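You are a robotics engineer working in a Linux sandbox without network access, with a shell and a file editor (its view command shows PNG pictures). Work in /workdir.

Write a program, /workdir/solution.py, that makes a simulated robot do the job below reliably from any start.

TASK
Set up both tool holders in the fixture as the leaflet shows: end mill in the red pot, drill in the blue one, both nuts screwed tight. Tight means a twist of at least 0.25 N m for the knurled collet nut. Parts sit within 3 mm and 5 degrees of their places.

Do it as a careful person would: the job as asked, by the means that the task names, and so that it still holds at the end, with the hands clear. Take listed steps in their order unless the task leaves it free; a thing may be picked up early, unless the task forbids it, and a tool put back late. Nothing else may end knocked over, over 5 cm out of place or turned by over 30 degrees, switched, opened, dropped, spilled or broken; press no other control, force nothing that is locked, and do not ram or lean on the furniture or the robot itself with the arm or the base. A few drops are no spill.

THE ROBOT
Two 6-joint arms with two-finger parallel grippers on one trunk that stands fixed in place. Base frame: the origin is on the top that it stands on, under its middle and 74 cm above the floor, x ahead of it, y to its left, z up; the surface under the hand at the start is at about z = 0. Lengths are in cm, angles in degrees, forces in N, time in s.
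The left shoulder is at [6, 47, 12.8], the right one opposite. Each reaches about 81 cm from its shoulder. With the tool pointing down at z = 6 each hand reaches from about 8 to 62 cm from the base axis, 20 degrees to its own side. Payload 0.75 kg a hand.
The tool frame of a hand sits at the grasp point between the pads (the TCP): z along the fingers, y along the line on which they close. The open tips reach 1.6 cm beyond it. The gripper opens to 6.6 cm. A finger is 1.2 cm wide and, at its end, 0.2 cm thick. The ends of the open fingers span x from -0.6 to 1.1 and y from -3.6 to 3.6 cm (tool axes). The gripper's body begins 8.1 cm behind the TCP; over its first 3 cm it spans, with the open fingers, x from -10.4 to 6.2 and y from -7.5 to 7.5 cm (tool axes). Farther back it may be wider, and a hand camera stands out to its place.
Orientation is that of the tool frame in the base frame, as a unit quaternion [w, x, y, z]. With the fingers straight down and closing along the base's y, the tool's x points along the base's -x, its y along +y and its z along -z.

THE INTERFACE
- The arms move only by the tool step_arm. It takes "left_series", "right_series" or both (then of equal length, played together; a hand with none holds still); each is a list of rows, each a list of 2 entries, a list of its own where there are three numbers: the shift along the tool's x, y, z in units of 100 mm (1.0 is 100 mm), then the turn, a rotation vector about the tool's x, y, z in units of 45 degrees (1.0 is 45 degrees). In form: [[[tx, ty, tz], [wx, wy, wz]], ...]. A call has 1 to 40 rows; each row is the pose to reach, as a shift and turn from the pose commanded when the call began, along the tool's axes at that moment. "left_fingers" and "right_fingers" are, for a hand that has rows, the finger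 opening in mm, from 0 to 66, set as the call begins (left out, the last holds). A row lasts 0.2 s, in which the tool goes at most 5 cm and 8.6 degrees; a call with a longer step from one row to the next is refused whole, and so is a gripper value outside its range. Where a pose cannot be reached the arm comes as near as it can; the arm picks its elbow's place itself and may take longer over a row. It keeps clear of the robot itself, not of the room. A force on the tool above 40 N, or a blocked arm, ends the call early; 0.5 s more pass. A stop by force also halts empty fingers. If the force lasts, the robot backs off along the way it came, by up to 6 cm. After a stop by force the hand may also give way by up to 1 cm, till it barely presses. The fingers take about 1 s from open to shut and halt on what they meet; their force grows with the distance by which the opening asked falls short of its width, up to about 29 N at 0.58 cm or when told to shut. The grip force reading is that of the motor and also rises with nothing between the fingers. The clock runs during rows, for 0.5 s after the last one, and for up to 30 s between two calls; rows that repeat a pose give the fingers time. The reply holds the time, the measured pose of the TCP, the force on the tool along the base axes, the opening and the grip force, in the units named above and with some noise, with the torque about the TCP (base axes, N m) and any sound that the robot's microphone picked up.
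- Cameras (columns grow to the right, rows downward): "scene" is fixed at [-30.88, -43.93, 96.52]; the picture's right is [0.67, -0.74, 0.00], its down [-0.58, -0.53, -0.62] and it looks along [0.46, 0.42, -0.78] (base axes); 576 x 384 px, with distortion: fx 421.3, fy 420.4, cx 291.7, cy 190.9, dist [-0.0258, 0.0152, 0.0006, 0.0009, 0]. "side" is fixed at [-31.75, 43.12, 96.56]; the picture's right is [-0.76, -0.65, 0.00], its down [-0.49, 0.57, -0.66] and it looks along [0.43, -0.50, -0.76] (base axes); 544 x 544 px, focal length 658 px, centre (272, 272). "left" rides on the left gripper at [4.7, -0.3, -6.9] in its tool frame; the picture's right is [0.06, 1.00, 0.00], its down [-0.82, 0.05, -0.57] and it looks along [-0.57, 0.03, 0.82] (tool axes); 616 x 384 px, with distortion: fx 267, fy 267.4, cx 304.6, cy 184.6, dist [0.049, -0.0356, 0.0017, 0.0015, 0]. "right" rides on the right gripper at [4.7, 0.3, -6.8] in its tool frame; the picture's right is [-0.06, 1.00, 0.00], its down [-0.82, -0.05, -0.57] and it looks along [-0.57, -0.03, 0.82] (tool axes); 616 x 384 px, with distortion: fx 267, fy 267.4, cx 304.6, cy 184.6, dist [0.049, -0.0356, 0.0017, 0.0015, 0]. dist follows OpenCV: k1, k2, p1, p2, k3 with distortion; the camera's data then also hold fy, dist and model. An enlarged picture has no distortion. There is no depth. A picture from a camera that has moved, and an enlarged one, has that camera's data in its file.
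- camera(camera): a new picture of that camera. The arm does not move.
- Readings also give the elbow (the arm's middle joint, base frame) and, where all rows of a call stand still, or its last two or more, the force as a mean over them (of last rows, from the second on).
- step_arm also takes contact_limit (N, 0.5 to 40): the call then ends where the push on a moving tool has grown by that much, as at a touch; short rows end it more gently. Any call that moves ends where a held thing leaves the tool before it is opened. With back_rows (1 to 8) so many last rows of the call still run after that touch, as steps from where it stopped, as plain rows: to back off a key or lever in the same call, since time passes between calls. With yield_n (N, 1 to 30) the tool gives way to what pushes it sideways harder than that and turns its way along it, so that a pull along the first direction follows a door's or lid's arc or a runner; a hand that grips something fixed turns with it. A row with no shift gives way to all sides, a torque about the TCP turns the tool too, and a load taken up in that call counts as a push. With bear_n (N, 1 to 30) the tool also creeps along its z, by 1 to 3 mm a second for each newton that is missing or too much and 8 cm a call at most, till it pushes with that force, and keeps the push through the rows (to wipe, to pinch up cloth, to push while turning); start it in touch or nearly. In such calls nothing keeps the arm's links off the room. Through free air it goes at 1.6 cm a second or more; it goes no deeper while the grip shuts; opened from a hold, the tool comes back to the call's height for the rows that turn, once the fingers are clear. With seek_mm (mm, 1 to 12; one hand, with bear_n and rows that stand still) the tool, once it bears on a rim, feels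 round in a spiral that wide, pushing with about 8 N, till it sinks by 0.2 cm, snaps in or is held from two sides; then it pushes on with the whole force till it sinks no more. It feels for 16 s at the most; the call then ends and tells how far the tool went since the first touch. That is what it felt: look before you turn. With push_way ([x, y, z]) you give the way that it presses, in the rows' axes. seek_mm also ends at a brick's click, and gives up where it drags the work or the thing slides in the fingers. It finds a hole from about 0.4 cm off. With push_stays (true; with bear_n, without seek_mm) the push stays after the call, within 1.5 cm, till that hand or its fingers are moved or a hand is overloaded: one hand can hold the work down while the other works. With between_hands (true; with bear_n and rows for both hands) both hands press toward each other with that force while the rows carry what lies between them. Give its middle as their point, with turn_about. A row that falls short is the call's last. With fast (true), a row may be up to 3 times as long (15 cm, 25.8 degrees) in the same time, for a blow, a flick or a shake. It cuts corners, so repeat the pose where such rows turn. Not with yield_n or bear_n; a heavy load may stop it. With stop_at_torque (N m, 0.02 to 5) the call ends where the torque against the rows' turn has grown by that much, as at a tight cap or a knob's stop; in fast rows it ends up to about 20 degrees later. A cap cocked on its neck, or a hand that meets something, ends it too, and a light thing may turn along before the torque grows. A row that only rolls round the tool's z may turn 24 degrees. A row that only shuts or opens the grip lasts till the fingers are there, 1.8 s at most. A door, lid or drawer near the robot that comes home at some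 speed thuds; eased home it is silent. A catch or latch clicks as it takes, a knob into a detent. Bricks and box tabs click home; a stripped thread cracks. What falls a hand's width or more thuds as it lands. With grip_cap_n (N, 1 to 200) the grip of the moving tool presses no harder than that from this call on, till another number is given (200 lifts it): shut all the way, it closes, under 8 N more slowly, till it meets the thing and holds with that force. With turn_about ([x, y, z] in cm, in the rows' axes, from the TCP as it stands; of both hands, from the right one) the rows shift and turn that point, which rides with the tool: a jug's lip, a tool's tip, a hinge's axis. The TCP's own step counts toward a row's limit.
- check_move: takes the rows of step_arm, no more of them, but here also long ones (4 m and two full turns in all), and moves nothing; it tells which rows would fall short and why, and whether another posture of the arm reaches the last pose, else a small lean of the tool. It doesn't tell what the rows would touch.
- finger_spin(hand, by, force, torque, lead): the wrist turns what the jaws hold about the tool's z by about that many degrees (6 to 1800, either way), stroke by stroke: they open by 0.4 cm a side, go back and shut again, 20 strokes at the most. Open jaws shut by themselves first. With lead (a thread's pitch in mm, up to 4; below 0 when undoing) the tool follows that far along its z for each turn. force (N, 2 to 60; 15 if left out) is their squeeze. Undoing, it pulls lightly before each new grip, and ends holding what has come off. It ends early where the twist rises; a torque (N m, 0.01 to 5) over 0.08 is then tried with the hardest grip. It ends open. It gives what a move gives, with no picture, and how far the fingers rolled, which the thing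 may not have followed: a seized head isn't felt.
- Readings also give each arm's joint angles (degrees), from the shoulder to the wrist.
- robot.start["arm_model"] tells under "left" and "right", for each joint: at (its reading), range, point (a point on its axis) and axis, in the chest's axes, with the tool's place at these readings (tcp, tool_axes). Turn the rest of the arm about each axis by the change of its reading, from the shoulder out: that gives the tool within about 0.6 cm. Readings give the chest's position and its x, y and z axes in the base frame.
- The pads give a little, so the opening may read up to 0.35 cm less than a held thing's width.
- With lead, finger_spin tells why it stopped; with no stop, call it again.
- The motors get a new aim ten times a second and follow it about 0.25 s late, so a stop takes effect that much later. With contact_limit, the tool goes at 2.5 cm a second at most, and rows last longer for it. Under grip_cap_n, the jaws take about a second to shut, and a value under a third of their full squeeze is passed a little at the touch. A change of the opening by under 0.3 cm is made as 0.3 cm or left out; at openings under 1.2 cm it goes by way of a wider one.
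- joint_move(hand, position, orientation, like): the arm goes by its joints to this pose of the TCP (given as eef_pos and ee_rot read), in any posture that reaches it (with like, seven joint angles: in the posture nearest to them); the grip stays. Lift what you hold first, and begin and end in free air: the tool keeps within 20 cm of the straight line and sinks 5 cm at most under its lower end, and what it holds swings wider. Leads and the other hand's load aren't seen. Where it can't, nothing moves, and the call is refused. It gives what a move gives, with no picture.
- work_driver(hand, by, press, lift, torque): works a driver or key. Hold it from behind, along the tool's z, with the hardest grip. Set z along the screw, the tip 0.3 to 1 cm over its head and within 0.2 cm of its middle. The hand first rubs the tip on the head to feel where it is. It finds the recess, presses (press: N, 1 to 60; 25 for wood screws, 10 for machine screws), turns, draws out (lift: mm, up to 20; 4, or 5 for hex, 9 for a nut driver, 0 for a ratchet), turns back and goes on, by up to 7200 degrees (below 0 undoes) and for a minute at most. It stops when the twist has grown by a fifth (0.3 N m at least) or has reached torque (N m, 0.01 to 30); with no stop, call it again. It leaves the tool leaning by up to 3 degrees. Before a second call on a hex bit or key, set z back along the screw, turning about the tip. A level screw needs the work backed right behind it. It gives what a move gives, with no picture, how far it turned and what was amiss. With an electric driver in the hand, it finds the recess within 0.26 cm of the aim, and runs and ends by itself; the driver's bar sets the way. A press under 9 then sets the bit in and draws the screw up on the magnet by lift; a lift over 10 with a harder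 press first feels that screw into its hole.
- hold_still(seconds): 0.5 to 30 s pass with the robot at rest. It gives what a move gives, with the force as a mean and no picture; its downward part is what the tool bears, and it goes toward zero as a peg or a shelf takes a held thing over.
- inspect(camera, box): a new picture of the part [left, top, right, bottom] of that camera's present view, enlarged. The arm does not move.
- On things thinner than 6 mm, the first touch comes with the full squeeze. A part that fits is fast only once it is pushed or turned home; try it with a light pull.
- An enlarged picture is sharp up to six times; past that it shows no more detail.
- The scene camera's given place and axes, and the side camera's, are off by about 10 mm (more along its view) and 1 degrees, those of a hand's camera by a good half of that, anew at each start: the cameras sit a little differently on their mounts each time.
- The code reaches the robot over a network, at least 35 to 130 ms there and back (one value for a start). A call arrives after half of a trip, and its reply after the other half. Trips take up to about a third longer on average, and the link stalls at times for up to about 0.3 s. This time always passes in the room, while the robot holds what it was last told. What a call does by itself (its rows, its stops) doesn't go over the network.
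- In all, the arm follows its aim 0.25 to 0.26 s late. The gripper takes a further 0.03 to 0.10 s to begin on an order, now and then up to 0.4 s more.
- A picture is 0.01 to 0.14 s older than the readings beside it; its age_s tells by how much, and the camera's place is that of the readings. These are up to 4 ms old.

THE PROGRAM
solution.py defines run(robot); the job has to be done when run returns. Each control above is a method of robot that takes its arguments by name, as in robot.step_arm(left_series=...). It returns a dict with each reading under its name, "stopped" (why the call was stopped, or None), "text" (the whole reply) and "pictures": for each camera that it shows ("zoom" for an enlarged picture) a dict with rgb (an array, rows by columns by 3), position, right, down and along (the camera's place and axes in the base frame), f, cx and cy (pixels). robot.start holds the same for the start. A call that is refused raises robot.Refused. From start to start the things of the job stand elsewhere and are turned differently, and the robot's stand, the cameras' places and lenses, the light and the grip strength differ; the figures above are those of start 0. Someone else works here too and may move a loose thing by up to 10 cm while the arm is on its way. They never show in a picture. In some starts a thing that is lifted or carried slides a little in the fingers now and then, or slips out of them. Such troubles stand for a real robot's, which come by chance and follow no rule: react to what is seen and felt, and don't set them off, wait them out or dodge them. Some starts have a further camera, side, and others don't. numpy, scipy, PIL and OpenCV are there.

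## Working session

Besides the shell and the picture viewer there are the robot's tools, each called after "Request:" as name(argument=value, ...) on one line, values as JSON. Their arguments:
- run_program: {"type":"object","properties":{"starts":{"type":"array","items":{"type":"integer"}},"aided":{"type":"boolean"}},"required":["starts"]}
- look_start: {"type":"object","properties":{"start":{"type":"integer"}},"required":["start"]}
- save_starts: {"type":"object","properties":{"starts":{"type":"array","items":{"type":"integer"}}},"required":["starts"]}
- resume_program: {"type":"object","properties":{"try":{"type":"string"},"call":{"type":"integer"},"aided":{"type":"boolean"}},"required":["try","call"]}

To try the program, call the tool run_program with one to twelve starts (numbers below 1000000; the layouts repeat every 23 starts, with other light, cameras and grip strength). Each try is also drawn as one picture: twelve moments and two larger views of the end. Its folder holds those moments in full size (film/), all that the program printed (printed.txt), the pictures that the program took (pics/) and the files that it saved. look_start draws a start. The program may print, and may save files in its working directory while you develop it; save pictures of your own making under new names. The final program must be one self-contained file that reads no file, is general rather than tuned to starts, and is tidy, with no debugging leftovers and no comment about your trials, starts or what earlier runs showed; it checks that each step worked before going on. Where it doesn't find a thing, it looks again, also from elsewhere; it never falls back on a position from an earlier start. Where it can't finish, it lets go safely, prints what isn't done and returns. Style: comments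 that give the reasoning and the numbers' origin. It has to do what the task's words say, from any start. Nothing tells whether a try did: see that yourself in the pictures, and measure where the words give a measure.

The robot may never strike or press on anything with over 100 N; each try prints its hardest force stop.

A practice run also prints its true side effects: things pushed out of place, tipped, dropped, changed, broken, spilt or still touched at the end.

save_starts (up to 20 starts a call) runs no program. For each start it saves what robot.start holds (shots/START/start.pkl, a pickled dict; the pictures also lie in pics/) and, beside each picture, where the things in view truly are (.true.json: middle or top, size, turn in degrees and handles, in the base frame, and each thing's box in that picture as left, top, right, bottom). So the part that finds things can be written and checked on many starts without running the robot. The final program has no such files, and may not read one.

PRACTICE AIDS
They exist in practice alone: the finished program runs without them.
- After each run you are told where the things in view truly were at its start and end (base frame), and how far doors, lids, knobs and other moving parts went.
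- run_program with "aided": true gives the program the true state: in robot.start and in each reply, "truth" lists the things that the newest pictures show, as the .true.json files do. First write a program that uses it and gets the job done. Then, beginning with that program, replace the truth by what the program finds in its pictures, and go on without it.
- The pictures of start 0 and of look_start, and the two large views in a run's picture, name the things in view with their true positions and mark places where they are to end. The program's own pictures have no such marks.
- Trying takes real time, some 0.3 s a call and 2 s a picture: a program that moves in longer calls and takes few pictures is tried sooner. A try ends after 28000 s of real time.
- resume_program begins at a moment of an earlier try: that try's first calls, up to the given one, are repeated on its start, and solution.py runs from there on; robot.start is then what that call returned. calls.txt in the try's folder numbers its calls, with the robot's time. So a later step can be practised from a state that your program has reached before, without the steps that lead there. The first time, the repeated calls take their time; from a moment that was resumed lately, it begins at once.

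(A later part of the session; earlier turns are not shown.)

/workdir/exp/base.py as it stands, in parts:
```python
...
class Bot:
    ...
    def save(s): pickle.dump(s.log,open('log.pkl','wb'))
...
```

Request:
run_program(starts=[206,207,208,209,210,211])

```text
start 206: the program ran to its end; ended at 888 s after 397 calls; force stops 0; side effects: none; picture: runs/046_start206/film.png
truly, at the start (base frame, cm): tightening fixture middle [13.0, -4.0, 5.0], turned -90.0 degrees; tool holder middle [11.3, 31.9, 2.1], turned 166.0 degrees; red collet middle [9.5, -21.7, 2.5], turned -106.0 degrees; end mill middle [22.0, -25.4, 4.9], turned -106.0 degrees; tool holder middle [20.5, 18.2, 3.4], turned -30.0 degrees; blue collet middle [7.5, -28.4, 2.5], turned -106.0 degrees; twist drill middle [20.0, -32.1, 4.9], turned -106.0 degrees; knurled collet nut middle [15.8, -23.6, 3.3], turned -106.0 degrees; knurled collet nut middle [13.9, -30.3, 3.3], turned -106.0 degrees; tool set leaflet middle [40.3, -13.5, 13.3], turned -90.0 degrees; collet board middle [14.5, -26.8, 1.2], turned -106.0 degrees
truly, at the end (base frame, cm): tightening fixture middle [13.0, -4.0, 5.0], turned -90.0 degrees; tool holder middle [13.0, 0.5, 8.4], turned 89.0 degrees; red collet middle [13.0, 0.5, 14.3], turned -113.0 degrees; end mill middle [13.0, 0.5, 15.5], turned -80.0 degrees; tool holder middle [13.0, -8.5, 8.4], turned -91.0 degrees; blue collet middle [13.0, -8.5, 14.3], turned -78.0 degrees; twist drill middle [13.0, -8.5, 15.5], turned -66.0 degrees; knurled collet nut middle [13.0, 0.5, 15.0], turned -136.0 degrees; knurled collet nut middle [13.0, -8.5, 15.0], turned -157.0 degrees; tool set leaflet middle [40.3, -13.5, 13.3], turned -90.0 degrees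; collet board middle [14.5, -26.8, 1.2], turned -106.0 degrees
the nut for the blue pot holds 0.48 N m by the reading
the nut for the red pot holds 0.48 N m by the reading
Both tool holders are set up.

start 207: the program ran to its end; ended at 797 s after 339 calls; force stops 0; side effects: none; picture: runs/046_start207/film.png
truly, at the start (base frame, cm): tightening fixture middle [18.3, -9.0, 5.0], turned 0.0 degrees; tool holder middle [20.2, 17.2, 2.3], turned -130.0 degrees; red collet middle [9.7, -24.7, 2.5], turned -82.0 degrees; end mill middle [22.6, -23.0, 4.9], turned -82.0 degrees; tool holder middle [20.3, 23.8, 1.9], turned -6.0 degrees; blue collet middle [10.6, -31.6, 2.5], turned -82.0 degrees; twist drill middle [23.5, -29.9, 4.9], turned -82.0 degrees; knurled collet nut middle [16.2, -23.8, 3.3], turned -82.0 degrees; knurled collet nut middle [17.2, -30.8, 3.3], turned -82.0 degrees; collet board middle [16.3, -27.3, 1.2], turned -82.0 degrees
truly, at the end (base frame, cm): tightening fixture middle [18.3, -9.0, 5.0], turned 0.0 degrees; tool holder middle [22.8, -9.0, 8.4], turned -1.0 degrees; red collet middle [13.7, -9.0, 14.3], turned -88.0 degrees; end mill middle [13.8, -9.0, 15.5], turned -78.0 degrees; tool holder middle [13.8, -9.0, 8.4], turned 179.0 degrees; blue collet middle [22.7, -9.0, 14.3], turned -91.0 degrees; twist drill middle [22.7, -9.0, 15.5], turned -61.0 degrees; knurled collet nut middle [13.8, -9.0, 15.0], turned -85.0 degrees; knurled collet nut middle [22.8, -9.0, 15.0], turned -66.0 degrees; collet board middle [16.3, -27.3, 1.2], turned -82.0 degrees; tool set leaflet middle [44.6, -7.1, 13.3], turned -89.0 degrees
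the nut for the blue pot holds 0.48 N m by the reading
the nut for the red pot holds 0.51 N m by the reading
Both tool holders are set up.

start 208: the program ran to its end; ended at 905 s after 391 calls; force stops 0; side effects: none; picture: runs/046_start208/film.png
truly, at the start (base frame, cm): tightening fixture middle [13.0, -4.0, 5.0], turned -90.0 degrees; tool holder middle [-0.9, 27.4, 2.1], turned 58.0 degrees; red collet middle [25.0, -30.9, 1.7], turned -116.0 degrees; end mill middle [24.1, -19.3, 4.9], turned -89.0 degrees; tool holder middle [31.0, 20.7, 2.1], turned -66.0 degrees; blue collet middle [8.4, -31.3, 1.7], turned 103.0 degrees; twist drill middle [24.3, -26.3, 4.9], turned -89.0 degrees; knurled collet nut middle [17.7, -19.5, 3.3], turned -89.0 degrees; knurled collet nut middle [17.9, -26.5, 3.3], turned -89.0 degrees; collet board middle [17.4, -23.0, 1.2], turned -89.0 degrees; tool set leaflet middle [45.0, -4.5, 13.3], turned -87.0 degrees
truly, at the end (base frame, cm): tightening fixture middle [13.0, -4.0, 5.0], turned -90.0 degrees; tool holder middle [13.0, 0.5, 8.4], turned -91.0 degrees; end mill middle [13.0, 0.5, 15.5], turned -66.0 degrees; tool holder middle [13.0, -8.5, 8.4], turned 89.0 degrees; blue collet middle [13.0, -8.5, 14.3], turned -94.0 degrees; twist drill middle [13.0, -8.5, 15.5], turned -57.0 degrees; knurled collet nut middle [13.0, -8.5, 15.0], turned -82.0 degrees; knurled collet nut middle [13.0, 0.5, 15.0], turned -88.0 degrees; collet board middle [17.4, -23.0, 1.2], turned -89.0 degrees
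the nut for the blue pot holds 0.49 N m by the reading
the nut for the red pot holds 0.50 N m by the reading
Both tool holders are set up.

start 209: the program ran to its end; ended at 787 s after 324 calls; force stops 0; side effects: none; picture: runs/046_start209/film.png
truly, at the start (base frame, cm): tightening fixture middle [13.0, -4.0, 5.0], turned -90.0 degrees; tool holder middle [9.0, 10.9, 2.3], turned 99.0 degrees; red collet middle [12.2, -22.9, 2.5], turned -93.0 degrees; end mill middle [25.1, -23.5, 4.9], turned -93.0 degrees; tool holder middle [26.7, 18.2, 2.1], turned 98.0 degrees; blue collet middle [11.8, -29.9, 2.5], turned -93.0 degrees; twist drill middle [24.8, -30.5, 4.9], turned -93.0 degrees; knurled collet nut middle [18.8, -23.2, 3.3], turned -93.0 degrees; knurled collet nut middle [18.4, -30.2, 3.3], turned -93.0 degrees; collet board middle [18.2, -26.7, 1.2], turned -93.0 degrees; tool set leaflet middle [42.4, -8.0, 13.3], turned -81.0 degrees
truly, at the end (base frame, cm): tightening fixture middle [13.0, -4.0, 5.0], turned -90.0 degrees; tool holder middle [13.0, 0.5, 8.4], turned -91.0 degrees; red collet middle [13.0, 0.4, 14.3], turned -91.0 degrees; end mill middle [13.0, 0.4, 15.5], turned -63.0 degrees; tool holder middle [13.0, -8.5, 8.4], turned 89.0 degrees; blue collet middle [13.0, -8.6, 14.3], turned -115.0 degrees; twist drill middle [13.0, -8.6, 15.5], turned -40.0 degrees; knurled collet nut middle [13.0, 0.5, 15.0], turned -93.0 degrees; knurled collet nut middle [13.0, -8.5, 15.0], turned -81.0 degrees; collet board middle [18.2, -26.7, 1.2], turned -93.0 degrees; tool set leaflet middle [42.4, -8.0, 13.3], turned -81.0 degrees
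the nut for the blue pot holds 0.51 N m by the reading
the nut for the red pot holds 0.52 N m by the reading
Both tool holders are set up.

start 210: the program ran to its end; ended at 875 s after 405 calls; force stops 0; side effects: none; picture: runs/046_start210/film.png
truly, at the start (base frame, cm): tightening fixture middle [13.0, -4.0, 5.0], turned -90.0 degrees; tool holder middle [8.2, 14.1, 6.4], turned 140.0 degrees; red collet middle [28.0, -32.4, 1.7], turned -37.0 degrees; end mill middle [22.9, -22.8, 4.9], turned -88.0 degrees; tool holder middle [13.5, 9.2, 2.0], turned 108.0 degrees; blue collet middle [10.2, -30.3, 2.5], turned -88.0 degrees; twist drill middle [23.2, -29.8, 4.9], turned -88.0 degrees; knurled collet nut middle [16.5, -23.1, 3.3], turned -88.0 degrees; knurled collet nut middle [16.8, -30.1, 3.3], turned -88.0 degrees; collet board middle [16.2, -26.6, 1.2], turned -88.0 degrees; taper stand middle [13.4, 18.3, 4.3], turned -98.0 degrees
truly, at the end (base frame, cm): tightening fixture middle [13.0, -4.0, 5.0], turned -90.0 degrees; tool holder middle [13.0, -8.5, 8.4], turned -91.0 degrees; red collet middle [13.0, 0.5, 14.3], turned 23.0 degrees; end mill middle [13.0, 0.6, 15.5], turned -67.0 degrees; tool holder middle [13.0, 0.5, 8.4], turned 89.0 degrees; blue collet middle [13.0, -8.5, 14.3], turned -32.0 degrees; twist drill middle [13.0, -8.5, 15.5], turned -63.0 degrees; knurled collet nut middle [13.0, 0.5, 15.0], turned -77.0 degrees; knurled collet nut middle [13.0, -8.5, 15.0], turned -96.0 degrees; collet board middle [16.2, -26.6, 1.2], turned -88.0 degrees
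the nut for the blue pot holds 0.50 N m by the reading
the nut for the red pot holds 0.50 N m by the reading
Both tool holders are set up.

start 211: the program ran to its end; ended at 860 s after 397 calls; force stops 0; side effects: none; picture: runs/046_start211/film.png
truly, at the start (base frame, cm): tightening fixture middle [18.5, -3.8, 5.0], turned 104.0 degrees; tool holder middle [7.7, 11.9, 6.5], turned -36.0 degrees; red collet middle [7.3, -25.8, 2.5], turned -75.0 degrees; end mill middle [19.8, -22.3, 4.9], turned -75.0 degrees; tool holder middle [16.2, 34.7, 2.1], turned 16.0 degrees; blue collet middle [9.1, -32.5, 2.5], turned -75.0 degrees; twist drill middle [21.7, -29.1, 4.9], turned -75.0 degrees; knurled collet nut middle [13.6, -24.0, 3.3], turned -75.0 degrees; knurled collet nut middle [15.5, -30.8, 3.3], turned -75.0 degrees; collet board middle [14.2, -27.5, 1.2], turned -75.0 degrees
truly, at the end (base frame, cm): tightening fixture middle [18.5, -3.8, 5.0], turned 104.0 degrees; tool holder middle [19.6, -8.2, 8.4], turned 103.0 degrees; red collet middle [19.6, -8.1, 14.3], turned -93.0 degrees; end mill middle [19.6, -8.1, 15.5], turned -49.0 degrees; tool holder middle [17.4, 0.5, 8.4], turned -77.0 degrees; blue collet middle [17.4, 0.6, 14.3], turned 14.0 degrees; twist drill middle [17.4, 0.5, 15.5], turned -36.0 degrees; knurled collet nut middle [19.6, -8.2, 15.0], turned -60.0 degrees; knurled collet nut middle [17.4, 0.5, 15.0], turned -66.0 degrees; collet board middle [14.2, -27.5, 1.2], turned -75.0 degrees
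the nut for the red pot holds 0.50 N m by the reading
the nut for the blue pot holds 0.50 N m by the reading
Both tool holders are set up.
```

```bash
cd /workdir; for s in 206 207 208 209 210 211; do echo "== $s"; cat runs/046_start$s/printed.txt | head -20; done; ls runs/046_start208 runs/046_start208/film; ls runs/046_start208/pics | grep png | tail -30; tail -5 runs/046_start208/calls.txt | cut -c1-200
```

```text
== 206
the nut for the blue pot holds 0.48 N m by the reading
the nut for the red pot holds 0.48 N m by the reading
Both tool holders are set up.
== 207
the nut for the blue pot holds 0.48 N m by the reading
the nut for the red pot holds 0.51 N m by the reading
Both tool holders are set up.
== 208
the nut for the blue pot holds 0.49 N m by the reading
the nut for the red pot holds 0.50 N m by the reading
Both tool holders are set up.
== 209
the nut for the blue pot holds 0.51 N m by the reading
the nut for the red pot holds 0.52 N m by the reading
Both tool holders are set up.
== 210
the nut for the blue pot holds 0.50 N m by the reading
the nut for the red pot holds 0.50 N m by the reading
Both tool holders are set up.
== 211
the nut for the red pot holds 0.50 N m by the reading
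the nut for the blue pot holds 0.50 N m by the reading
Both tool holders are set up.
runs/046_start208:
calls.txt
film
film.png
pics
printed.txt
solution.py

runs/046_start208/film:
00_0s.png
01_39s.png
02_68s.png
03_124s.png
04_183s.png
05_232s.png
06_315s.png
07_392s.png
08_488s.png
09_603s.png
10_756s.png
11_905s.png
243_right.png
248_right.png
250_right.png
252_right.png
257_right.png
259_right.png
261_right.png
269_right.png
274_right.png
277_right.png
279_right.png
283_right.png
285_right.png
287_right.png
290_right.png
296_right.png
298_right.png
300_right.png
348_right.png
350_right.png
353_right.png
358_right.png
360_right.png
362_right.png
366_right.png
371_right.png
373_right.png
376_right.png
431_right.png
434_right.png
387 895.5 s step_arm
388 895.5 s camera
389 899.1 s step_arm
390 899.2 s camera
391 904.5 s step_arm
```

View /workdir/runs/046_start208/film.png

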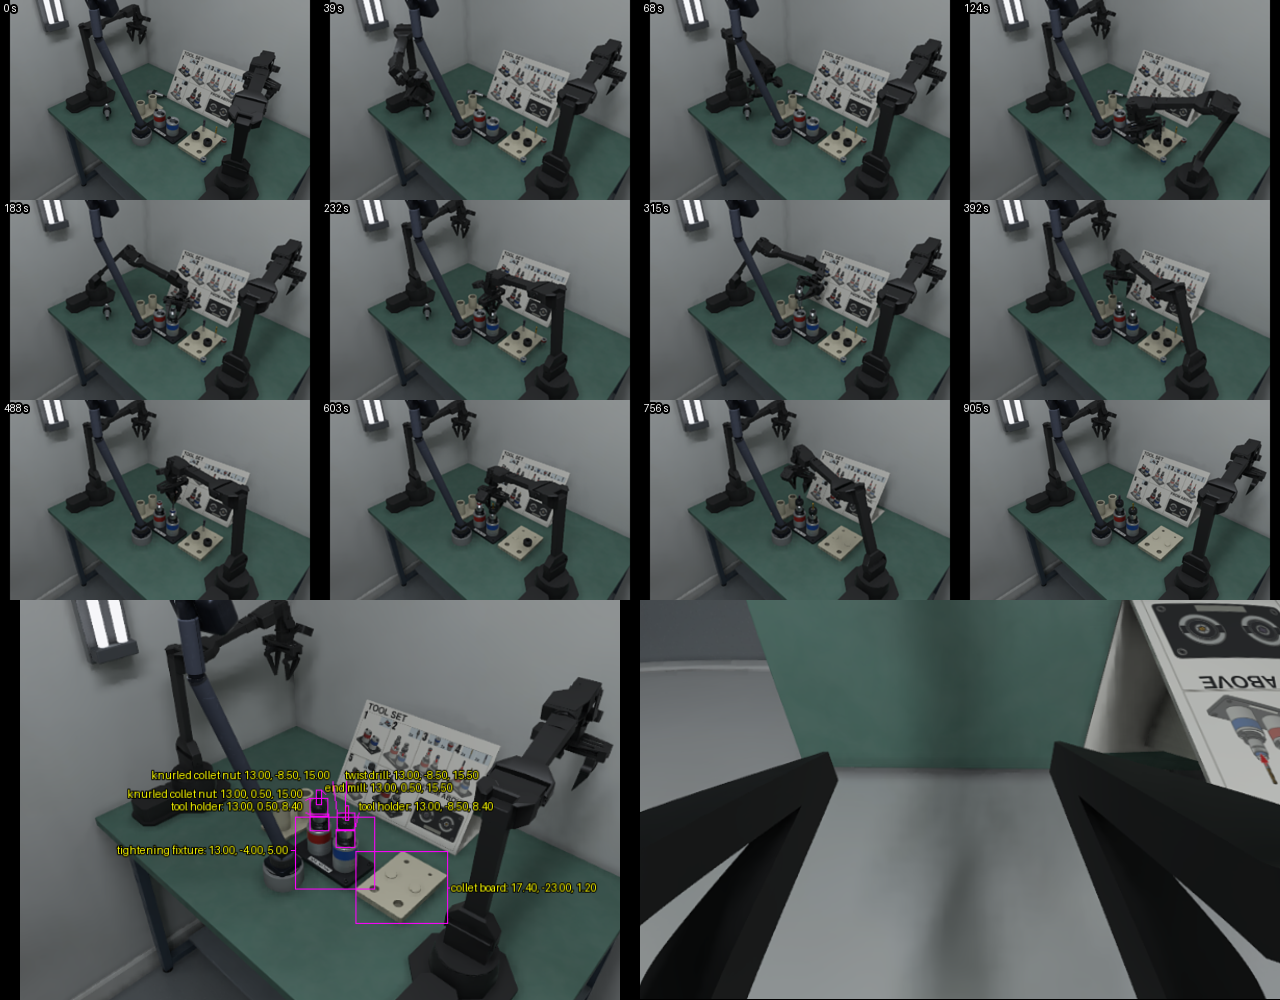

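```bash
cd /workdir; python3 - <<'E'
from PIL import Image, ImageDraw
names=['243','248','269','274','296','300','376','431','434']
W=Image.new('RGB',(616*3,384*3))
for i,n in enumerate(names):
    im=Image.open(f'runs/046_start208/pics/{n}_right.png').convert('RGB'); ImageDraw.Draw(im).text((5,5),n,fill='yellow')
    W.paste(im,((i%3)*616,(i//3)*384))
W.save('dev/m208.png')
E
```

```text
(no output)
```

View /workdir/dev/m208.png

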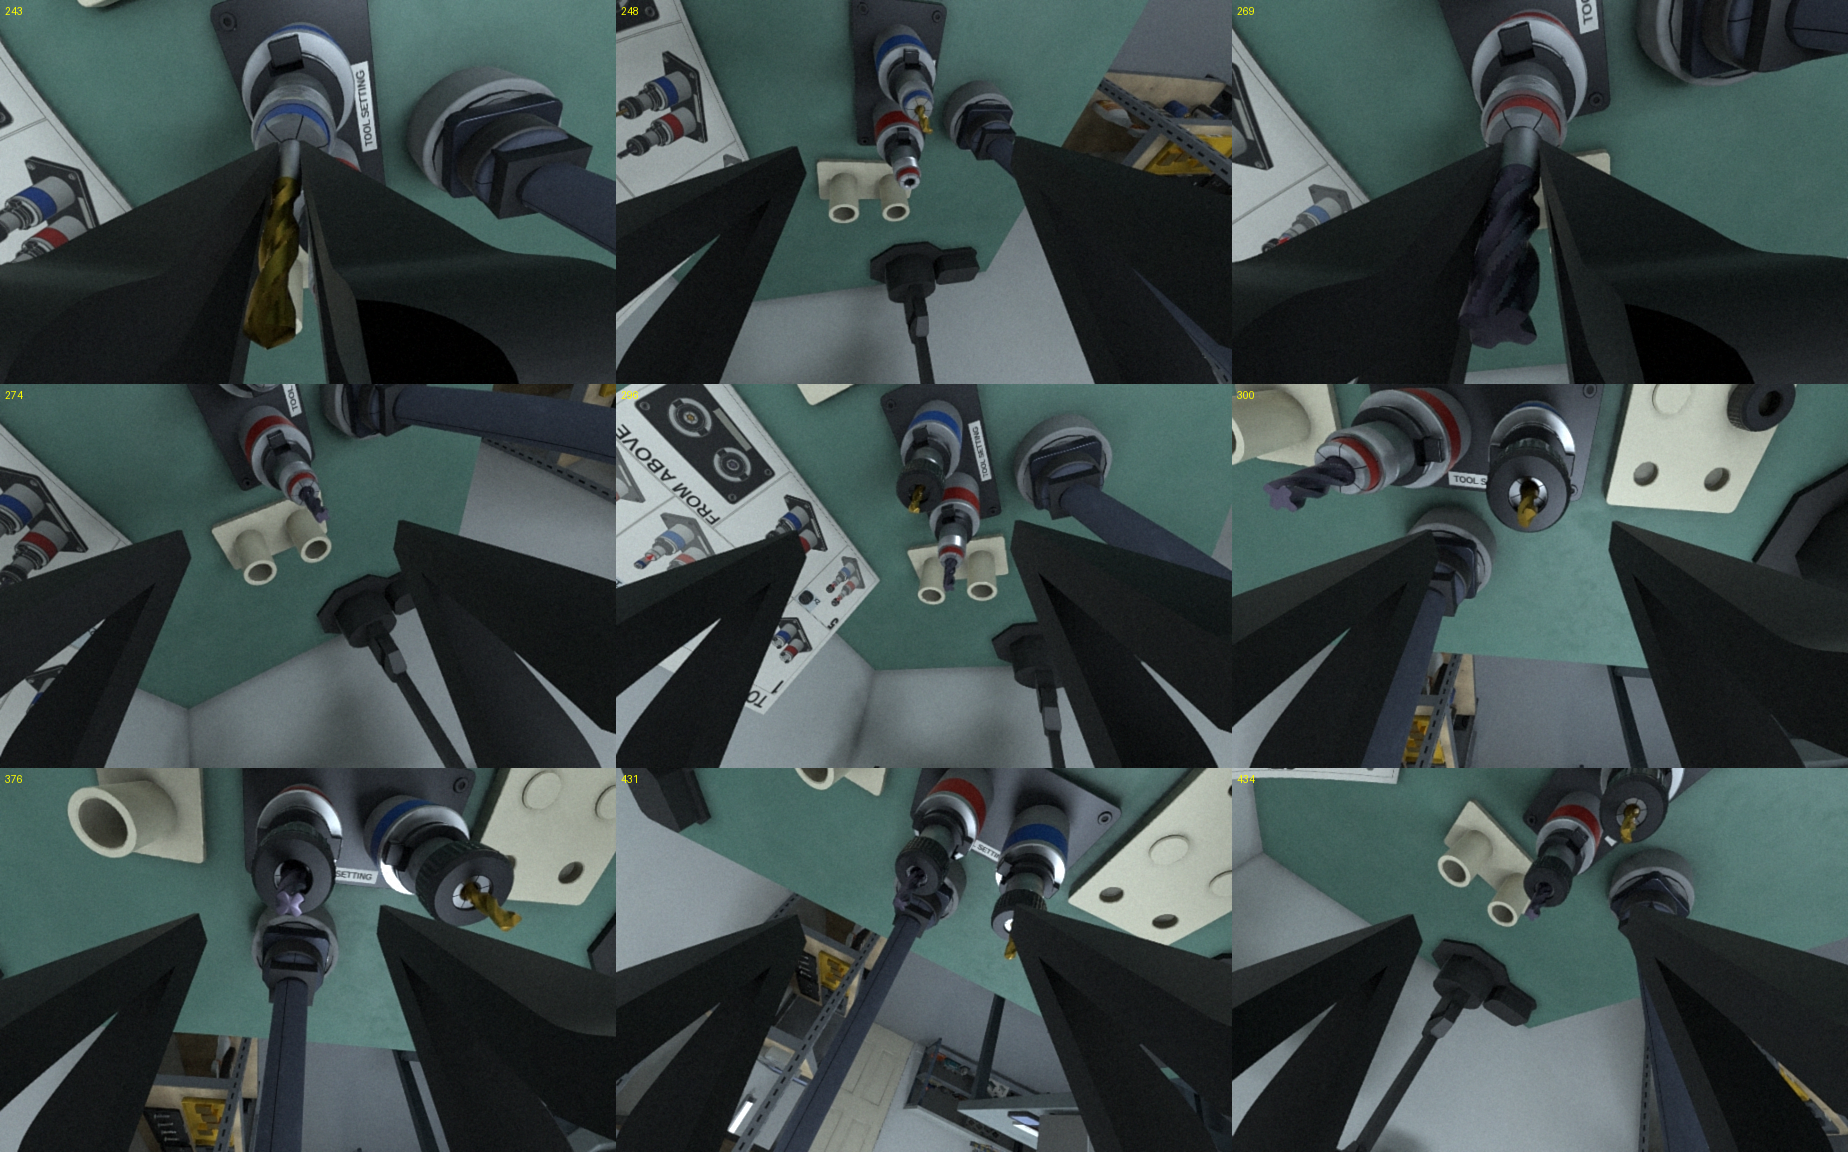

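Request:
run_program(starts=[212,213,214,215,216,217])

```text
start 212: the program ran to its end; ended at 893 s after 383 calls; force stops 0; side effects: none; picture: runs/047_start212/film.png
truly, at the start (base frame, cm): tightening fixture middle [13.0, -4.0, 5.0], turned -90.0 degrees; tool holder middle [5.0, 24.9, 2.3], turned -131.0 degrees; red collet middle [6.7, -24.4, 1.7], turned -62.0 degrees; end mill middle [24.3, -21.5, 4.9], turned -90.0 degrees; tool holder middle [13.9, 10.8, 2.1], turned 73.0 degrees; blue collet middle [26.3, -33.0, 1.7], turned -172.0 degrees; twist drill middle [24.3, -28.5, 4.9], turned -90.0 degrees; knurled collet nut middle [17.9, -21.5, 3.3], turned -90.0 degrees; knurled collet nut middle [17.9, -28.5, 3.3], turned -90.0 degrees; collet board middle [17.5, -25.0, 1.2], turned -90.0 degrees
truly, at the end (base frame, cm): tightening fixture middle [13.0, -4.0, 5.0], turned -90.0 degrees; tool holder middle [13.0, -8.5, 8.4], turned -91.0 degrees; red collet middle [13.0, 0.5, 14.3], turned -73.0 degrees; end mill middle [13.0, 0.5, 15.5], turned -68.0 degrees; tool holder middle [13.0, 0.5, 8.4], turned 89.0 degrees; blue collet middle [13.0, -8.5, 14.3], turned -171.0 degrees; twist drill middle [13.0, -8.5, 15.5], turned -64.0 degrees; knurled collet nut middle [13.0, 0.5, 15.0], turned -107.0 degrees; knurled collet nut middle [13.0, -8.5, 15.0], turned -87.0 degrees; collet board middle [17.5, -25.0, 1.2], turned -90.0 degrees; taper stand middle [19.7, 16.2, 4.3], turned -100.0 degrees
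the drill did not go in
the nut for the blue pot holds 0.50 N m by the reading
the nut for the red pot holds 0.49 N m by the reading
Both tool holders are set up.

start 213: the program ran to its end; ended at 832 s after 382 calls; force stops 0; side effects: none; picture: runs/047_start213/film.png
truly, at the start (base frame, cm): tightening fixture middle [15.5, -6.8, 5.0], turned -90.0 degrees; tool holder middle [10.1, 13.9, 3.1], turned -69.0 degrees; red collet middle [12.8, -22.6, 2.5], turned -86.0 degrees; end mill middle [25.7, -21.7, 4.9], turned -86.0 degrees; tool holder middle [29.2, 13.2, 2.3], turned 1.0 degrees; blue collet middle [13.2, -29.5, 2.5], turned -86.0 degrees; twist drill middle [26.2, -28.7, 4.9], turned -86.0 degrees; knurled collet nut middle [19.4, -22.1, 3.3], turned -86.0 degrees; knurled collet nut middle [19.8, -29.1, 3.3], turned -86.0 degrees; collet board middle [19.2, -25.6, 1.2], turned -86.0 degrees; tool set leaflet middle [42.7, -8.5, 13.3], turned -88.0 degrees
truly, at the end (base frame, cm): tightening fixture middle [15.5, -6.8, 5.0], turned -90.0 degrees; tool holder middle [15.5, -2.3, 8.4], turned 89.0 degrees; red collet middle [15.5, -2.3, 14.3], turned -24.0 degrees; end mill middle [15.5, -2.3, 15.5], turned -60.0 degrees; tool holder middle [15.5, -11.3, 8.4], turned -91.0 degrees; blue collet middle [15.5, -11.3, 14.3], turned -81.0 degrees; twist drill middle [15.5, -11.3, 15.5], turned -53.0 degrees; knurled collet nut middle [15.5, -2.3, 15.0], turned -56.0 degrees; knurled collet nut middle [15.5, -11.3, 15.0], turned -77.0 degrees; collet board middle [19.2, -25.6, 1.2], turned -86.0 degrees; tool set leaflet middle [42.7, -8.5, 13.3], turned -88.0 degrees
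the nut for the blue pot holds 0.48 N m by the reading
the nut for the red pot holds 0.51 N m by the reading
Both tool holders are set up.

start 214: the program ran to its end; ended at 885 s after 395 calls; force stops 0; side effects: none; picture: runs/047_start214/film.png
truly, at the start (base frame, cm): tightening fixture middle [13.0, -4.0, 5.0], turned -90.0 degrees; tool holder middle [-3.6, 24.7, 2.1], turned -121.0 degrees; red collet middle [9.3, -20.3, 2.5], turned -89.0 degrees; end mill middle [22.3, -20.0, 4.9], turned -89.0 degrees; tool holder middle [25.3, 12.3, 6.5], turned -65.0 degrees; blue collet middle [12.2, -33.0, 1.7], turned -157.0 degrees; twist drill middle [22.5, -27.0, 4.9], turned -89.0 degrees; knurled collet nut middle [15.9, -20.1, 3.3], turned -89.0 degrees; knurled collet nut middle [16.1, -27.1, 3.3], turned -89.0 degrees; collet board middle [15.6, -23.6, 1.2], turned -89.0 degrees; taper stand middle [16.3, 14.3, 4.3], turned -95.0 degrees
truly, at the end (base frame, cm): tightening fixture middle [13.0, -4.0, 5.0], turned -90.0 degrees; tool holder middle [13.0, -8.5, 8.4], turned -91.0 degrees; red collet middle [13.0, 0.5, 14.3], turned -144.0 degrees; end mill middle [13.0, 0.5, 15.5], turned -67.0 degrees; tool holder middle [13.0, 0.5, 8.4], turned -91.0 degrees; blue collet middle [13.0, -8.5, 14.3], turned 5.0 degrees; twist drill middle [13.0, -8.5, 15.5], turned -64.0 degrees; knurled collet nut middle [13.0, 0.5, 15.0], turned -64.0 degrees; knurled collet nut middle [13.0, -8.5, 15.0], turned -86.0 degrees; collet board middle [15.6, -23.6, 1.2], turned -89.0 degrees
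the nut for the blue pot holds 0.49 N m by the reading
the nut for the red pot holds 0.50 N m by the reading
Both tool holders are set up.

start 215: the program ran to its end; ended at 1005 s after 474 calls; force stops 0; side effects: none; picture: runs/047_start215/film.png
truly, at the start (base frame, cm): tightening fixture middle [17.2, -2.6, 5.0], turned 67.0 degrees; tool holder middle [10.3, 20.9, 2.4], turned -87.0 degrees; red collet middle [8.1, -22.2, 2.5], turned -83.0 degrees; end mill middle [21.0, -20.7, 4.9], turned -83.0 degrees; tool holder middle [22.7, 15.8, 8.0], turned -87.0 degrees; blue collet middle [23.9, -32.0, 1.7], turned -158.0 degrees; twist drill middle [21.8, -27.6, 4.9], turned -83.0 degrees; knurled collet nut middle [14.6, -21.4, 3.3], turned -83.0 degrees; knurled collet nut middle [15.4, -28.4, 3.3], turned -83.0 degrees; tool set leaflet middle [39.8, -16.2, 13.3], turned -85.0 degrees; collet board middle [14.6, -24.9, 1.2], turned -83.0 degrees
truly, at the end (base frame, cm): tightening fixture middle [17.2, -2.6, 5.0], turned 67.0 degrees; tool holder middle [19.0, 1.5, 8.4], turned -115.0 degrees; red collet middle [15.4, -6.7, 14.3], turned -88.0 degrees; end mill middle [15.4, -6.8, 15.5], turned -71.0 degrees; tool holder middle [15.4, -6.7, 8.4], turned -115.0 degrees; blue collet middle [19.0, 1.5, 14.3], turned -168.0 degrees; twist drill middle [19.0, 1.5, 15.5], turned -71.0 degrees; knurled collet nut middle [15.4, -6.7, 15.0], turned -99.0 degrees; knurled collet nut middle [19.0, 1.5, 15.0], turned -90.0 degrees; tool set leaflet middle [39.8, -16.2, 13.3], turned -85.0 degrees; collet board middle [14.6, -24.9, 1.2], turned -83.0 degrees
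the end mill did not go in
the end mill did not go in
the end mill did not go in
the end mill did not go in
the end mill did not go in
the end mill did not go in
the end mill did not go in
the nut for the red pot holds 0.50 N m by the reading
the nut for the blue pot holds 0.49 N m by the reading
Both tool holders are set up.

start 216: the program ran to its end; ended at 1047 s after 456 calls; force stops 0; side effects: none; picture: runs/047_start216/film.png
truly, at the start (base frame, cm): tightening fixture middle [13.0, -4.0, 5.0], turned -90.0 degrees; tool holder middle [14.0, 12.9, 3.4], turned 156.0 degrees; red collet middle [6.5, -27.7, 1.7], turned -136.0 degrees; end mill middle [24.8, -23.6, 4.9], turned -97.0 degrees; tool holder middle [28.4, 35.6, 2.3], turned -94.0 degrees; blue collet middle [11.0, -29.0, 2.5], turned -97.0 degrees; twist drill middle [23.9, -30.6, 4.9], turned -97.0 degrees; knurled collet nut middle [18.4, -22.9, 3.3], turned -97.0 degrees; knurled collet nut middle [17.6, -29.8, 3.3], turned -97.0 degrees; collet board middle [17.6, -26.3, 1.2], turned -97.0 degrees; tool set leaflet middle [41.5, -12.5, 13.3], turned -85.0 degrees; taper stand middle [21.0, 16.4, 4.3], turned -89.0 degrees
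truly, at the end (base frame, cm): tightening fixture middle [13.0, -4.0, 5.0], turned -90.0 degrees; tool holder middle [13.0, -8.5, 8.4], turned -91.0 degrees; red collet middle [13.0, 0.5, 14.3], turned -142.0 degrees; end mill middle [13.0, 0.4, 15.5], turned -59.0 degrees; tool holder middle [13.0, 0.5, 8.4], turned -91.0 degrees; blue collet middle [13.0, -8.4, 14.3], turned -120.0 degrees; twist drill middle [13.0, -8.5, 15.5], turned -67.0 degrees; knurled collet nut middle [13.0, 0.5, 15.0], turned -86.0 degrees; knurled collet nut middle [13.0, -8.5, 15.0], turned -91.0 degrees; tool set leaflet middle [41.5, -12.5, 13.3], turned -85.0 degrees; collet board middle [17.6, -26.3, 1.2], turned -97.0 degrees; taper stand middle [21.0, 16.4, 4.3], turned -89.0 degrees
the left arm was stopped (stopped in row 6 (left hand): the held thing left the tool; the commanded pose is now the measured one)
the holder for the red pot slipped out of the fingers
the nut for the blue pot holds 0.49 N m by the reading
the nut for the red pot holds 0.49 N m by the reading
Both tool holders are set up.

start 217: the program ran to its end; ended at 948 s after 421 calls; force stops 0; side effects: none; picture: runs/047_start217/film.png
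truly, at the start (base frame, cm): tightening fixture middle [18.3, -3.6, 5.0], turned 14.0 degrees; tool holder middle [16.5, 11.3, 3.1], turned -144.0 degrees; red collet middle [11.2, -18.1, 2.5], turned -111.0 degrees; end mill middle [23.3, -22.8, 4.9], turned -111.0 degrees; tool holder middle [24.9, 9.9, 2.5], turned 139.0 degrees; blue collet middle [8.7, -24.6, 2.5], turned -111.0 degrees; twist drill middle [20.8, -29.3, 4.9], turned -111.0 degrees; knurled collet nut middle [17.4, -20.5, 3.3], turned -111.0 degrees; knurled collet nut middle [14.8, -27.0, 3.3], turned -111.0 degrees; collet board middle [15.7, -23.6, 1.2], turned -111.0 degrees; tool set leaflet middle [43.4, -1.9, 13.3], turned -83.0 degrees; taper stand middle [17.0, 15.5, 4.3], turned -90.0 degrees
truly, at the end (base frame, cm): tightening fixture middle [18.3, -3.6, 5.0], turned 14.0 degrees; tool holder middle [13.9, -4.7, 8.4], turned 13.0 degrees; red collet middle [13.9, -4.7, 14.3], turned -114.0 degrees; end mill middle [13.9, -4.7, 15.5], turned -89.0 degrees; tool holder middle [22.7, -2.5, 8.4], turned -167.0 degrees; blue collet middle [22.7, -2.5, 14.3], turned -121.0 degrees; twist drill middle [22.7, -2.5, 15.5], turned -98.0 degrees; knurled collet nut middle [13.9, -4.7, 15.0], turned -121.0 degrees; knurled collet nut middle [22.7, -2.5, 15.0], turned -95.0 degrees; collet board middle [15.7, -23.6, 1.2], turned -111.0 degrees
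the nut for the red pot holds 0.51 N m by the reading
the nut for the blue pot holds 0.50 N m by the reading
Both tool holders are set up.
```

```bash
cd /workdir; grep -n "did not go in" -B75 -A12 src/70_job* | sed -n 1,220p
```

```text
22-        return self.things[name].T[2, 3]
23-
24-    def off_axis(self, name):
25-        return np.linalg.norm((self.things[name].middle - self.over_pot(name, 0)[:3, 3])[:2])
26-
27-    def stands(self, name, highest, lean=9 * DEG):
28-        """Whether a part, as last seen, is upright on its pot's axis and no higher than that."""
29-        upright = angle_between(self.things[name].T[:3, 2], Z) < lean
30-        return upright and self.off_axis(name) < 0.7 and self.height(name) < highest
31-
32-    def slot_angle(self, name, T):
33-        """How far the slots of a holder at T are turned from its pot's keys."""
34-        return wrap(heading((inverse(self.over_pot(name, 0)) @ T)[:3, 0]), np.pi)
35-
36-    def seated(self, name):
37-        """A holder that rests on both keys stands 0.9 cm too high; on one, it leans by 4 degrees.
38-        Over them, its slots have 2 degrees of play, and their turn is seen to within 5."""
39-        return self.stands(name, 2.2, 2 * DEG) and abs(self.slot_angle(name, self.things[name].T)) < 8 * DEG
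40-
41-    def inspect(self, name):
42-        """Look at a part's pot from two sides. True if the part is in it."""
43-        solid, (lowest, highest) = KINDS[name].solid, SEATS[name[1]]
44-        thing = self.things[name] = Thing(solid, self.over_pot(name, min(self.height(name), highest)))
45-        if solid is HOLDER:
46-            views = self.look_down_on(name)
47-        else:
48-            views = [self.look_over(self.use(self.right), name, (), 30 * DEG)]
49-            views.append(self.look_over(self.right, name, views, 30 * DEG))
50-        others = self.known(name)
51-        for view in views:
52-            view.place()
53-            view.expect([TABLE] + others)
54-        # A holder is much of a colour with the pot behind it, so its edges decide.
55-        if solid is HOLDER:
56-            fit = self.fit_holder(name, views)
57-            thing.T = fit.T
58-            return fit.support > 0.5 and self.stands(name, highest)
59-        poses = np.array([self.over_pot(name, z) for z in np.arange(lowest - 0.3, highest + 2.5, 0.1)])
60-        guess, score = polish(solid, poses[np.argsort(-rate(solid, poses, views, 5))[:4]], views, IN_POT)
61-        thing.T = Fit(solid, guess, views, others, IN_POT, (4, 2, 2)).T
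62-        # The other parts rate 0.55 or more in two views and agree in colour; an empty place under 0.3.
63-        share = agreement(solid, np.array([thing.T] * len(views)), views, KINDS[name].mark)
64-        return score > 0.4 and share > -0.2 and self.stands(name, highest)
65-
66-    def look_down_on(self, name):
67-        """Two pictures from above a pot, a quarter turn apart: one of them shows a holder's slot."""
68-        views, tools = [], self.turning_plan(name, BY_NOSE, np.arange(0, 360, 15) * DEG, 90 * DEG)[1]
69-        for tool in tools[[0, -1]]:
70-            self.travel(self.right, self.right.solve(tool @ pose(-HOVER * Z)), opening=WIDE_OPEN)
71-            views.append(self.look(self.right))
72-        return views
73-
74-    def fit_holder(self, name, views):
75-        """From above, a holder's height and turn show in few edges, and a wrong pose has nearly as
76-        many as the right one. So both heights, and each turn, are given fits of their own."""
77-        def best(poses):
78-            fits = [Fit(HOLDER, T, views, self.known(name), IN_POT, (4, 2, 2)) for T in poses]
79-            return max(fits, key=lambda fit: fit.count * (fit.support - 0.35))
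80-
81-        poses, turns = [], turns_of(HOLDER)
82-        for z in (SEATS['holder'][0], ON_KEYS):
83-            T = best(polish(HOLDER, self.over_pot(name, z) @ turns, views, IN_POT)[0] @ turns).T
84-            poses += [T, polish(HOLDER, T[None], views, IN_POT)[0]]
85-        return best(poses)
86-
87-    # -- putting parts in ---------------------------------------------------------------------
88-
89-    def lower_to(self, name, z, speed, most=0.9):
90-        """Lower the held part till its foot is at z. Returns how far short of that it stops.
91-
92-        Slack in the joints accounts for up to 0.6 cm. What lands on a rim stops shorter still,
93-        and the soft arm then presses with some 10 N a centimetre."""
94-        arm = self.grasp.arm
95-        short = self.lower(arm, (arm.tool @ self.held[name])[2, 3] - z, speed)
96-        if short > most:
97:            raise Stuck(f'the {describe(name)} did not go in')
98-        return short
99-
100-    def guess_aside(self, arm, name):
101-        """A cutter has about a millimetre of play. After misses, the aim goes out on a spiral,
102-        which is drawn out along the line of sight, as the camera judges distance worst."""
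103-        aside = rotate(spin(Z, 2.4 * self.misses), 0.09 * np.sqrt(self.misses) * X)
104-        sight = rotate(arm.tool, unit(self.held[name][:3, 3] - arm.mount[:3, 3])) * (1, 1, 0)
105-        return aside * (1 - 0.6 * sight @ sight) + 2.2 * sight * (sight @ aside)
106-
107-    def insert(self, name):
108-        """Carry the held part over its pot, line it up, feel and see that it enters, and let go."""
109-        arm, way = self.grasp.arm, WAYS_IN[name[1]]
110-        q = self.posture(arm, name, self.grasp.hold, self.held[name], 0.3)[0]
111-        if q is None:
112-            self.put_down(arm, name)
113-            raise Stuck(f'the {describe(name)} cannot be held over its pot like that')
114-        self.travel(arm, q, 15)
115-        self.line_up(arm, name, way.over, 0.25)
116-        friction = np.inf
117-        if way.near < way.over:
118-            self.lower_to(name, way.near, 3)
119-            friction = arm.borne
120-            self.line_up(arm, name, way.near, way.tolerance, self.guess_aside(arm, name))
121-        self.lower_to(name, way.entered, 2)
122-        # A cutter on the rim gives way in the pads; but it bears 11 N or more beyond the friction.
123-        if name[1] == 'cutter' and arm.borne > friction + 7:
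124:            raise Stuck(f'the {describe(name)} did not go in')
125-        if way.home < way.entered:
126-            self.lower_to(name, way.home, 3, 1.4)
127-        self.measure(arm, name)
128-        if not self.stands(name, way.home + 1.6):
129-            raise Stuck(f'the {describe(name)} has not gone in straight')
130-        self.let_go(arm)
131-        self.withdraw(arm)
132-
133-    # -- turning ------------------------------------------------------------------------------
134-
135-    def turning_plan(self, name, hold, ends, sweep):
136-        """Poses of the right hand, from above on a part in its pot, along a clockwise sweep that
```

```bash
cd /workdir; ls runs/047_start215/pics | grep png | tr '\n' ' '; echo; awk '{printf "%s:%s:%s ", $1,$2,substr($4,1,4)}' runs/047_start215/calls.txt | cut -c1-9000 | tr ' ' '\n' | sed -n 150,330p | tr '\n' ' '
```

```text
000_left.png 000_right.png 000_scene.png 000_side.png 004_right.png 006_right.png 009_right.png 012_right.png 016_left.png 018_left.png 021_left.png 023_left.png 027_right.png 031_left.png 037_left.png 040_left.png 042_left.png 046_left.png 054_right.png 056_right.png 059_right.png 064_right.png 080_right.png 082_right.png 086_left.png 093_left.png 095_left.png 105_left.png 108_left.png 111_left.png 115_left.png 118_left.png 120_left.png 123_left.png 130_right.png 132_right.png 135_right.png 143_right.png 160_right.png 162_right.png 164_right.png 168_right.png 171_right.png 173_right.png 177_right.png 182_right.png 185_right.png 187_right.png 192_right.png 194_right.png 197_right.png 201_right.png 206_right.png 208_right.png 211_right.png 215_right.png 217_right.png 219_right.png 221_right.png 226_right.png 229_right.png 231_right.png 239_right.png 241_right.png 243_right.png 247_right.png 250_right.png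 252_right.png 263_right.png 265_right.png 267_right.png 278_right.png 280_right.png 282_right.png 286_right.png 288_right.png 290_right.png 296_right.png 298_right.png 300_right.png 304_right.png 309_right.png 311_right.png 314_right.png 319_right.png 321_right.png 323_right.png 329_right.png 335_right.png 337_right.png 339_right.png 344_right.png 346_right.png 348_right.png 352_right.png 357_right.png 359_right.png 361_right.png 433_right.png 435_right.png 437_right.png 442_right.png 445_right.png 447_right.png 450_right.png 455_right.png 457_right.png 459_right.png 517_right.png 519_right.png 
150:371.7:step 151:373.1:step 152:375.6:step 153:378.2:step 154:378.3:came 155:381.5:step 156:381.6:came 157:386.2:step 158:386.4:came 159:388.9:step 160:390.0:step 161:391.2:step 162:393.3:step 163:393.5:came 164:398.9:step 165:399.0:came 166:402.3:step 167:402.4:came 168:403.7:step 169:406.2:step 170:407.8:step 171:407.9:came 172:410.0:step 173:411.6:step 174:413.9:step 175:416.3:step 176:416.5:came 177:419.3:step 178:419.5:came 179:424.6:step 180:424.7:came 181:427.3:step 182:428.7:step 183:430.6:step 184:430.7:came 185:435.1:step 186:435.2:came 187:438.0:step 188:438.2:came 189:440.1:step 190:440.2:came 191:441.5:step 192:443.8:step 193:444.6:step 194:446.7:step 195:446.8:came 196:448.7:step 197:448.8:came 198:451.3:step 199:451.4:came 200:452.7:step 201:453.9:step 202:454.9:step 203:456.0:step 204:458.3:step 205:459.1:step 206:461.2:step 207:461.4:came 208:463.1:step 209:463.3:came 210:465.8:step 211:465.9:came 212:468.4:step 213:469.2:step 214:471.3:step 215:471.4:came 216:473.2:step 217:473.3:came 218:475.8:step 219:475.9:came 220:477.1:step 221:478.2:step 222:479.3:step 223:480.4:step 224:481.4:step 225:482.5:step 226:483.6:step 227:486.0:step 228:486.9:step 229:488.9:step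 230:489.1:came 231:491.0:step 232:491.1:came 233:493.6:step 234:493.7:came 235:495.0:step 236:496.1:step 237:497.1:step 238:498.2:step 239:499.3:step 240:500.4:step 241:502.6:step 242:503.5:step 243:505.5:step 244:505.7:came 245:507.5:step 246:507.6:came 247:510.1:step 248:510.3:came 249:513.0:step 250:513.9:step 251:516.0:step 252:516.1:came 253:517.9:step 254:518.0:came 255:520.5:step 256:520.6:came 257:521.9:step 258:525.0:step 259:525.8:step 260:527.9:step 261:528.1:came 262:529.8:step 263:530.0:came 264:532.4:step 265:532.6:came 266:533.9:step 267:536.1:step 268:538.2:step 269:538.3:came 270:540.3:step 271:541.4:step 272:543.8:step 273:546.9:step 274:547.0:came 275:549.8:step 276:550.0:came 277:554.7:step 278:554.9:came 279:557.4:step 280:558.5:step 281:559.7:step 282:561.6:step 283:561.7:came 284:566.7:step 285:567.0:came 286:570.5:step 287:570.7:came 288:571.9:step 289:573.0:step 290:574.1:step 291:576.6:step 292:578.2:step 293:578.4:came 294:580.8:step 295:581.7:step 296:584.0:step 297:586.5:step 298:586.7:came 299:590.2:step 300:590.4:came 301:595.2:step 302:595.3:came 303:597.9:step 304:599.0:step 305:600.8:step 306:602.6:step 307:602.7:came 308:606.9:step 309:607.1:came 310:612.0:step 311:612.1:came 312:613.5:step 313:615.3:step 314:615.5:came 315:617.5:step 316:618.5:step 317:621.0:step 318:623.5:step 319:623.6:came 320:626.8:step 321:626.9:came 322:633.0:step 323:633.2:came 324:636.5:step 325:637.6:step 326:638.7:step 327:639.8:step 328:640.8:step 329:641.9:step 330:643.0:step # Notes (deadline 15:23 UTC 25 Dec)
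```

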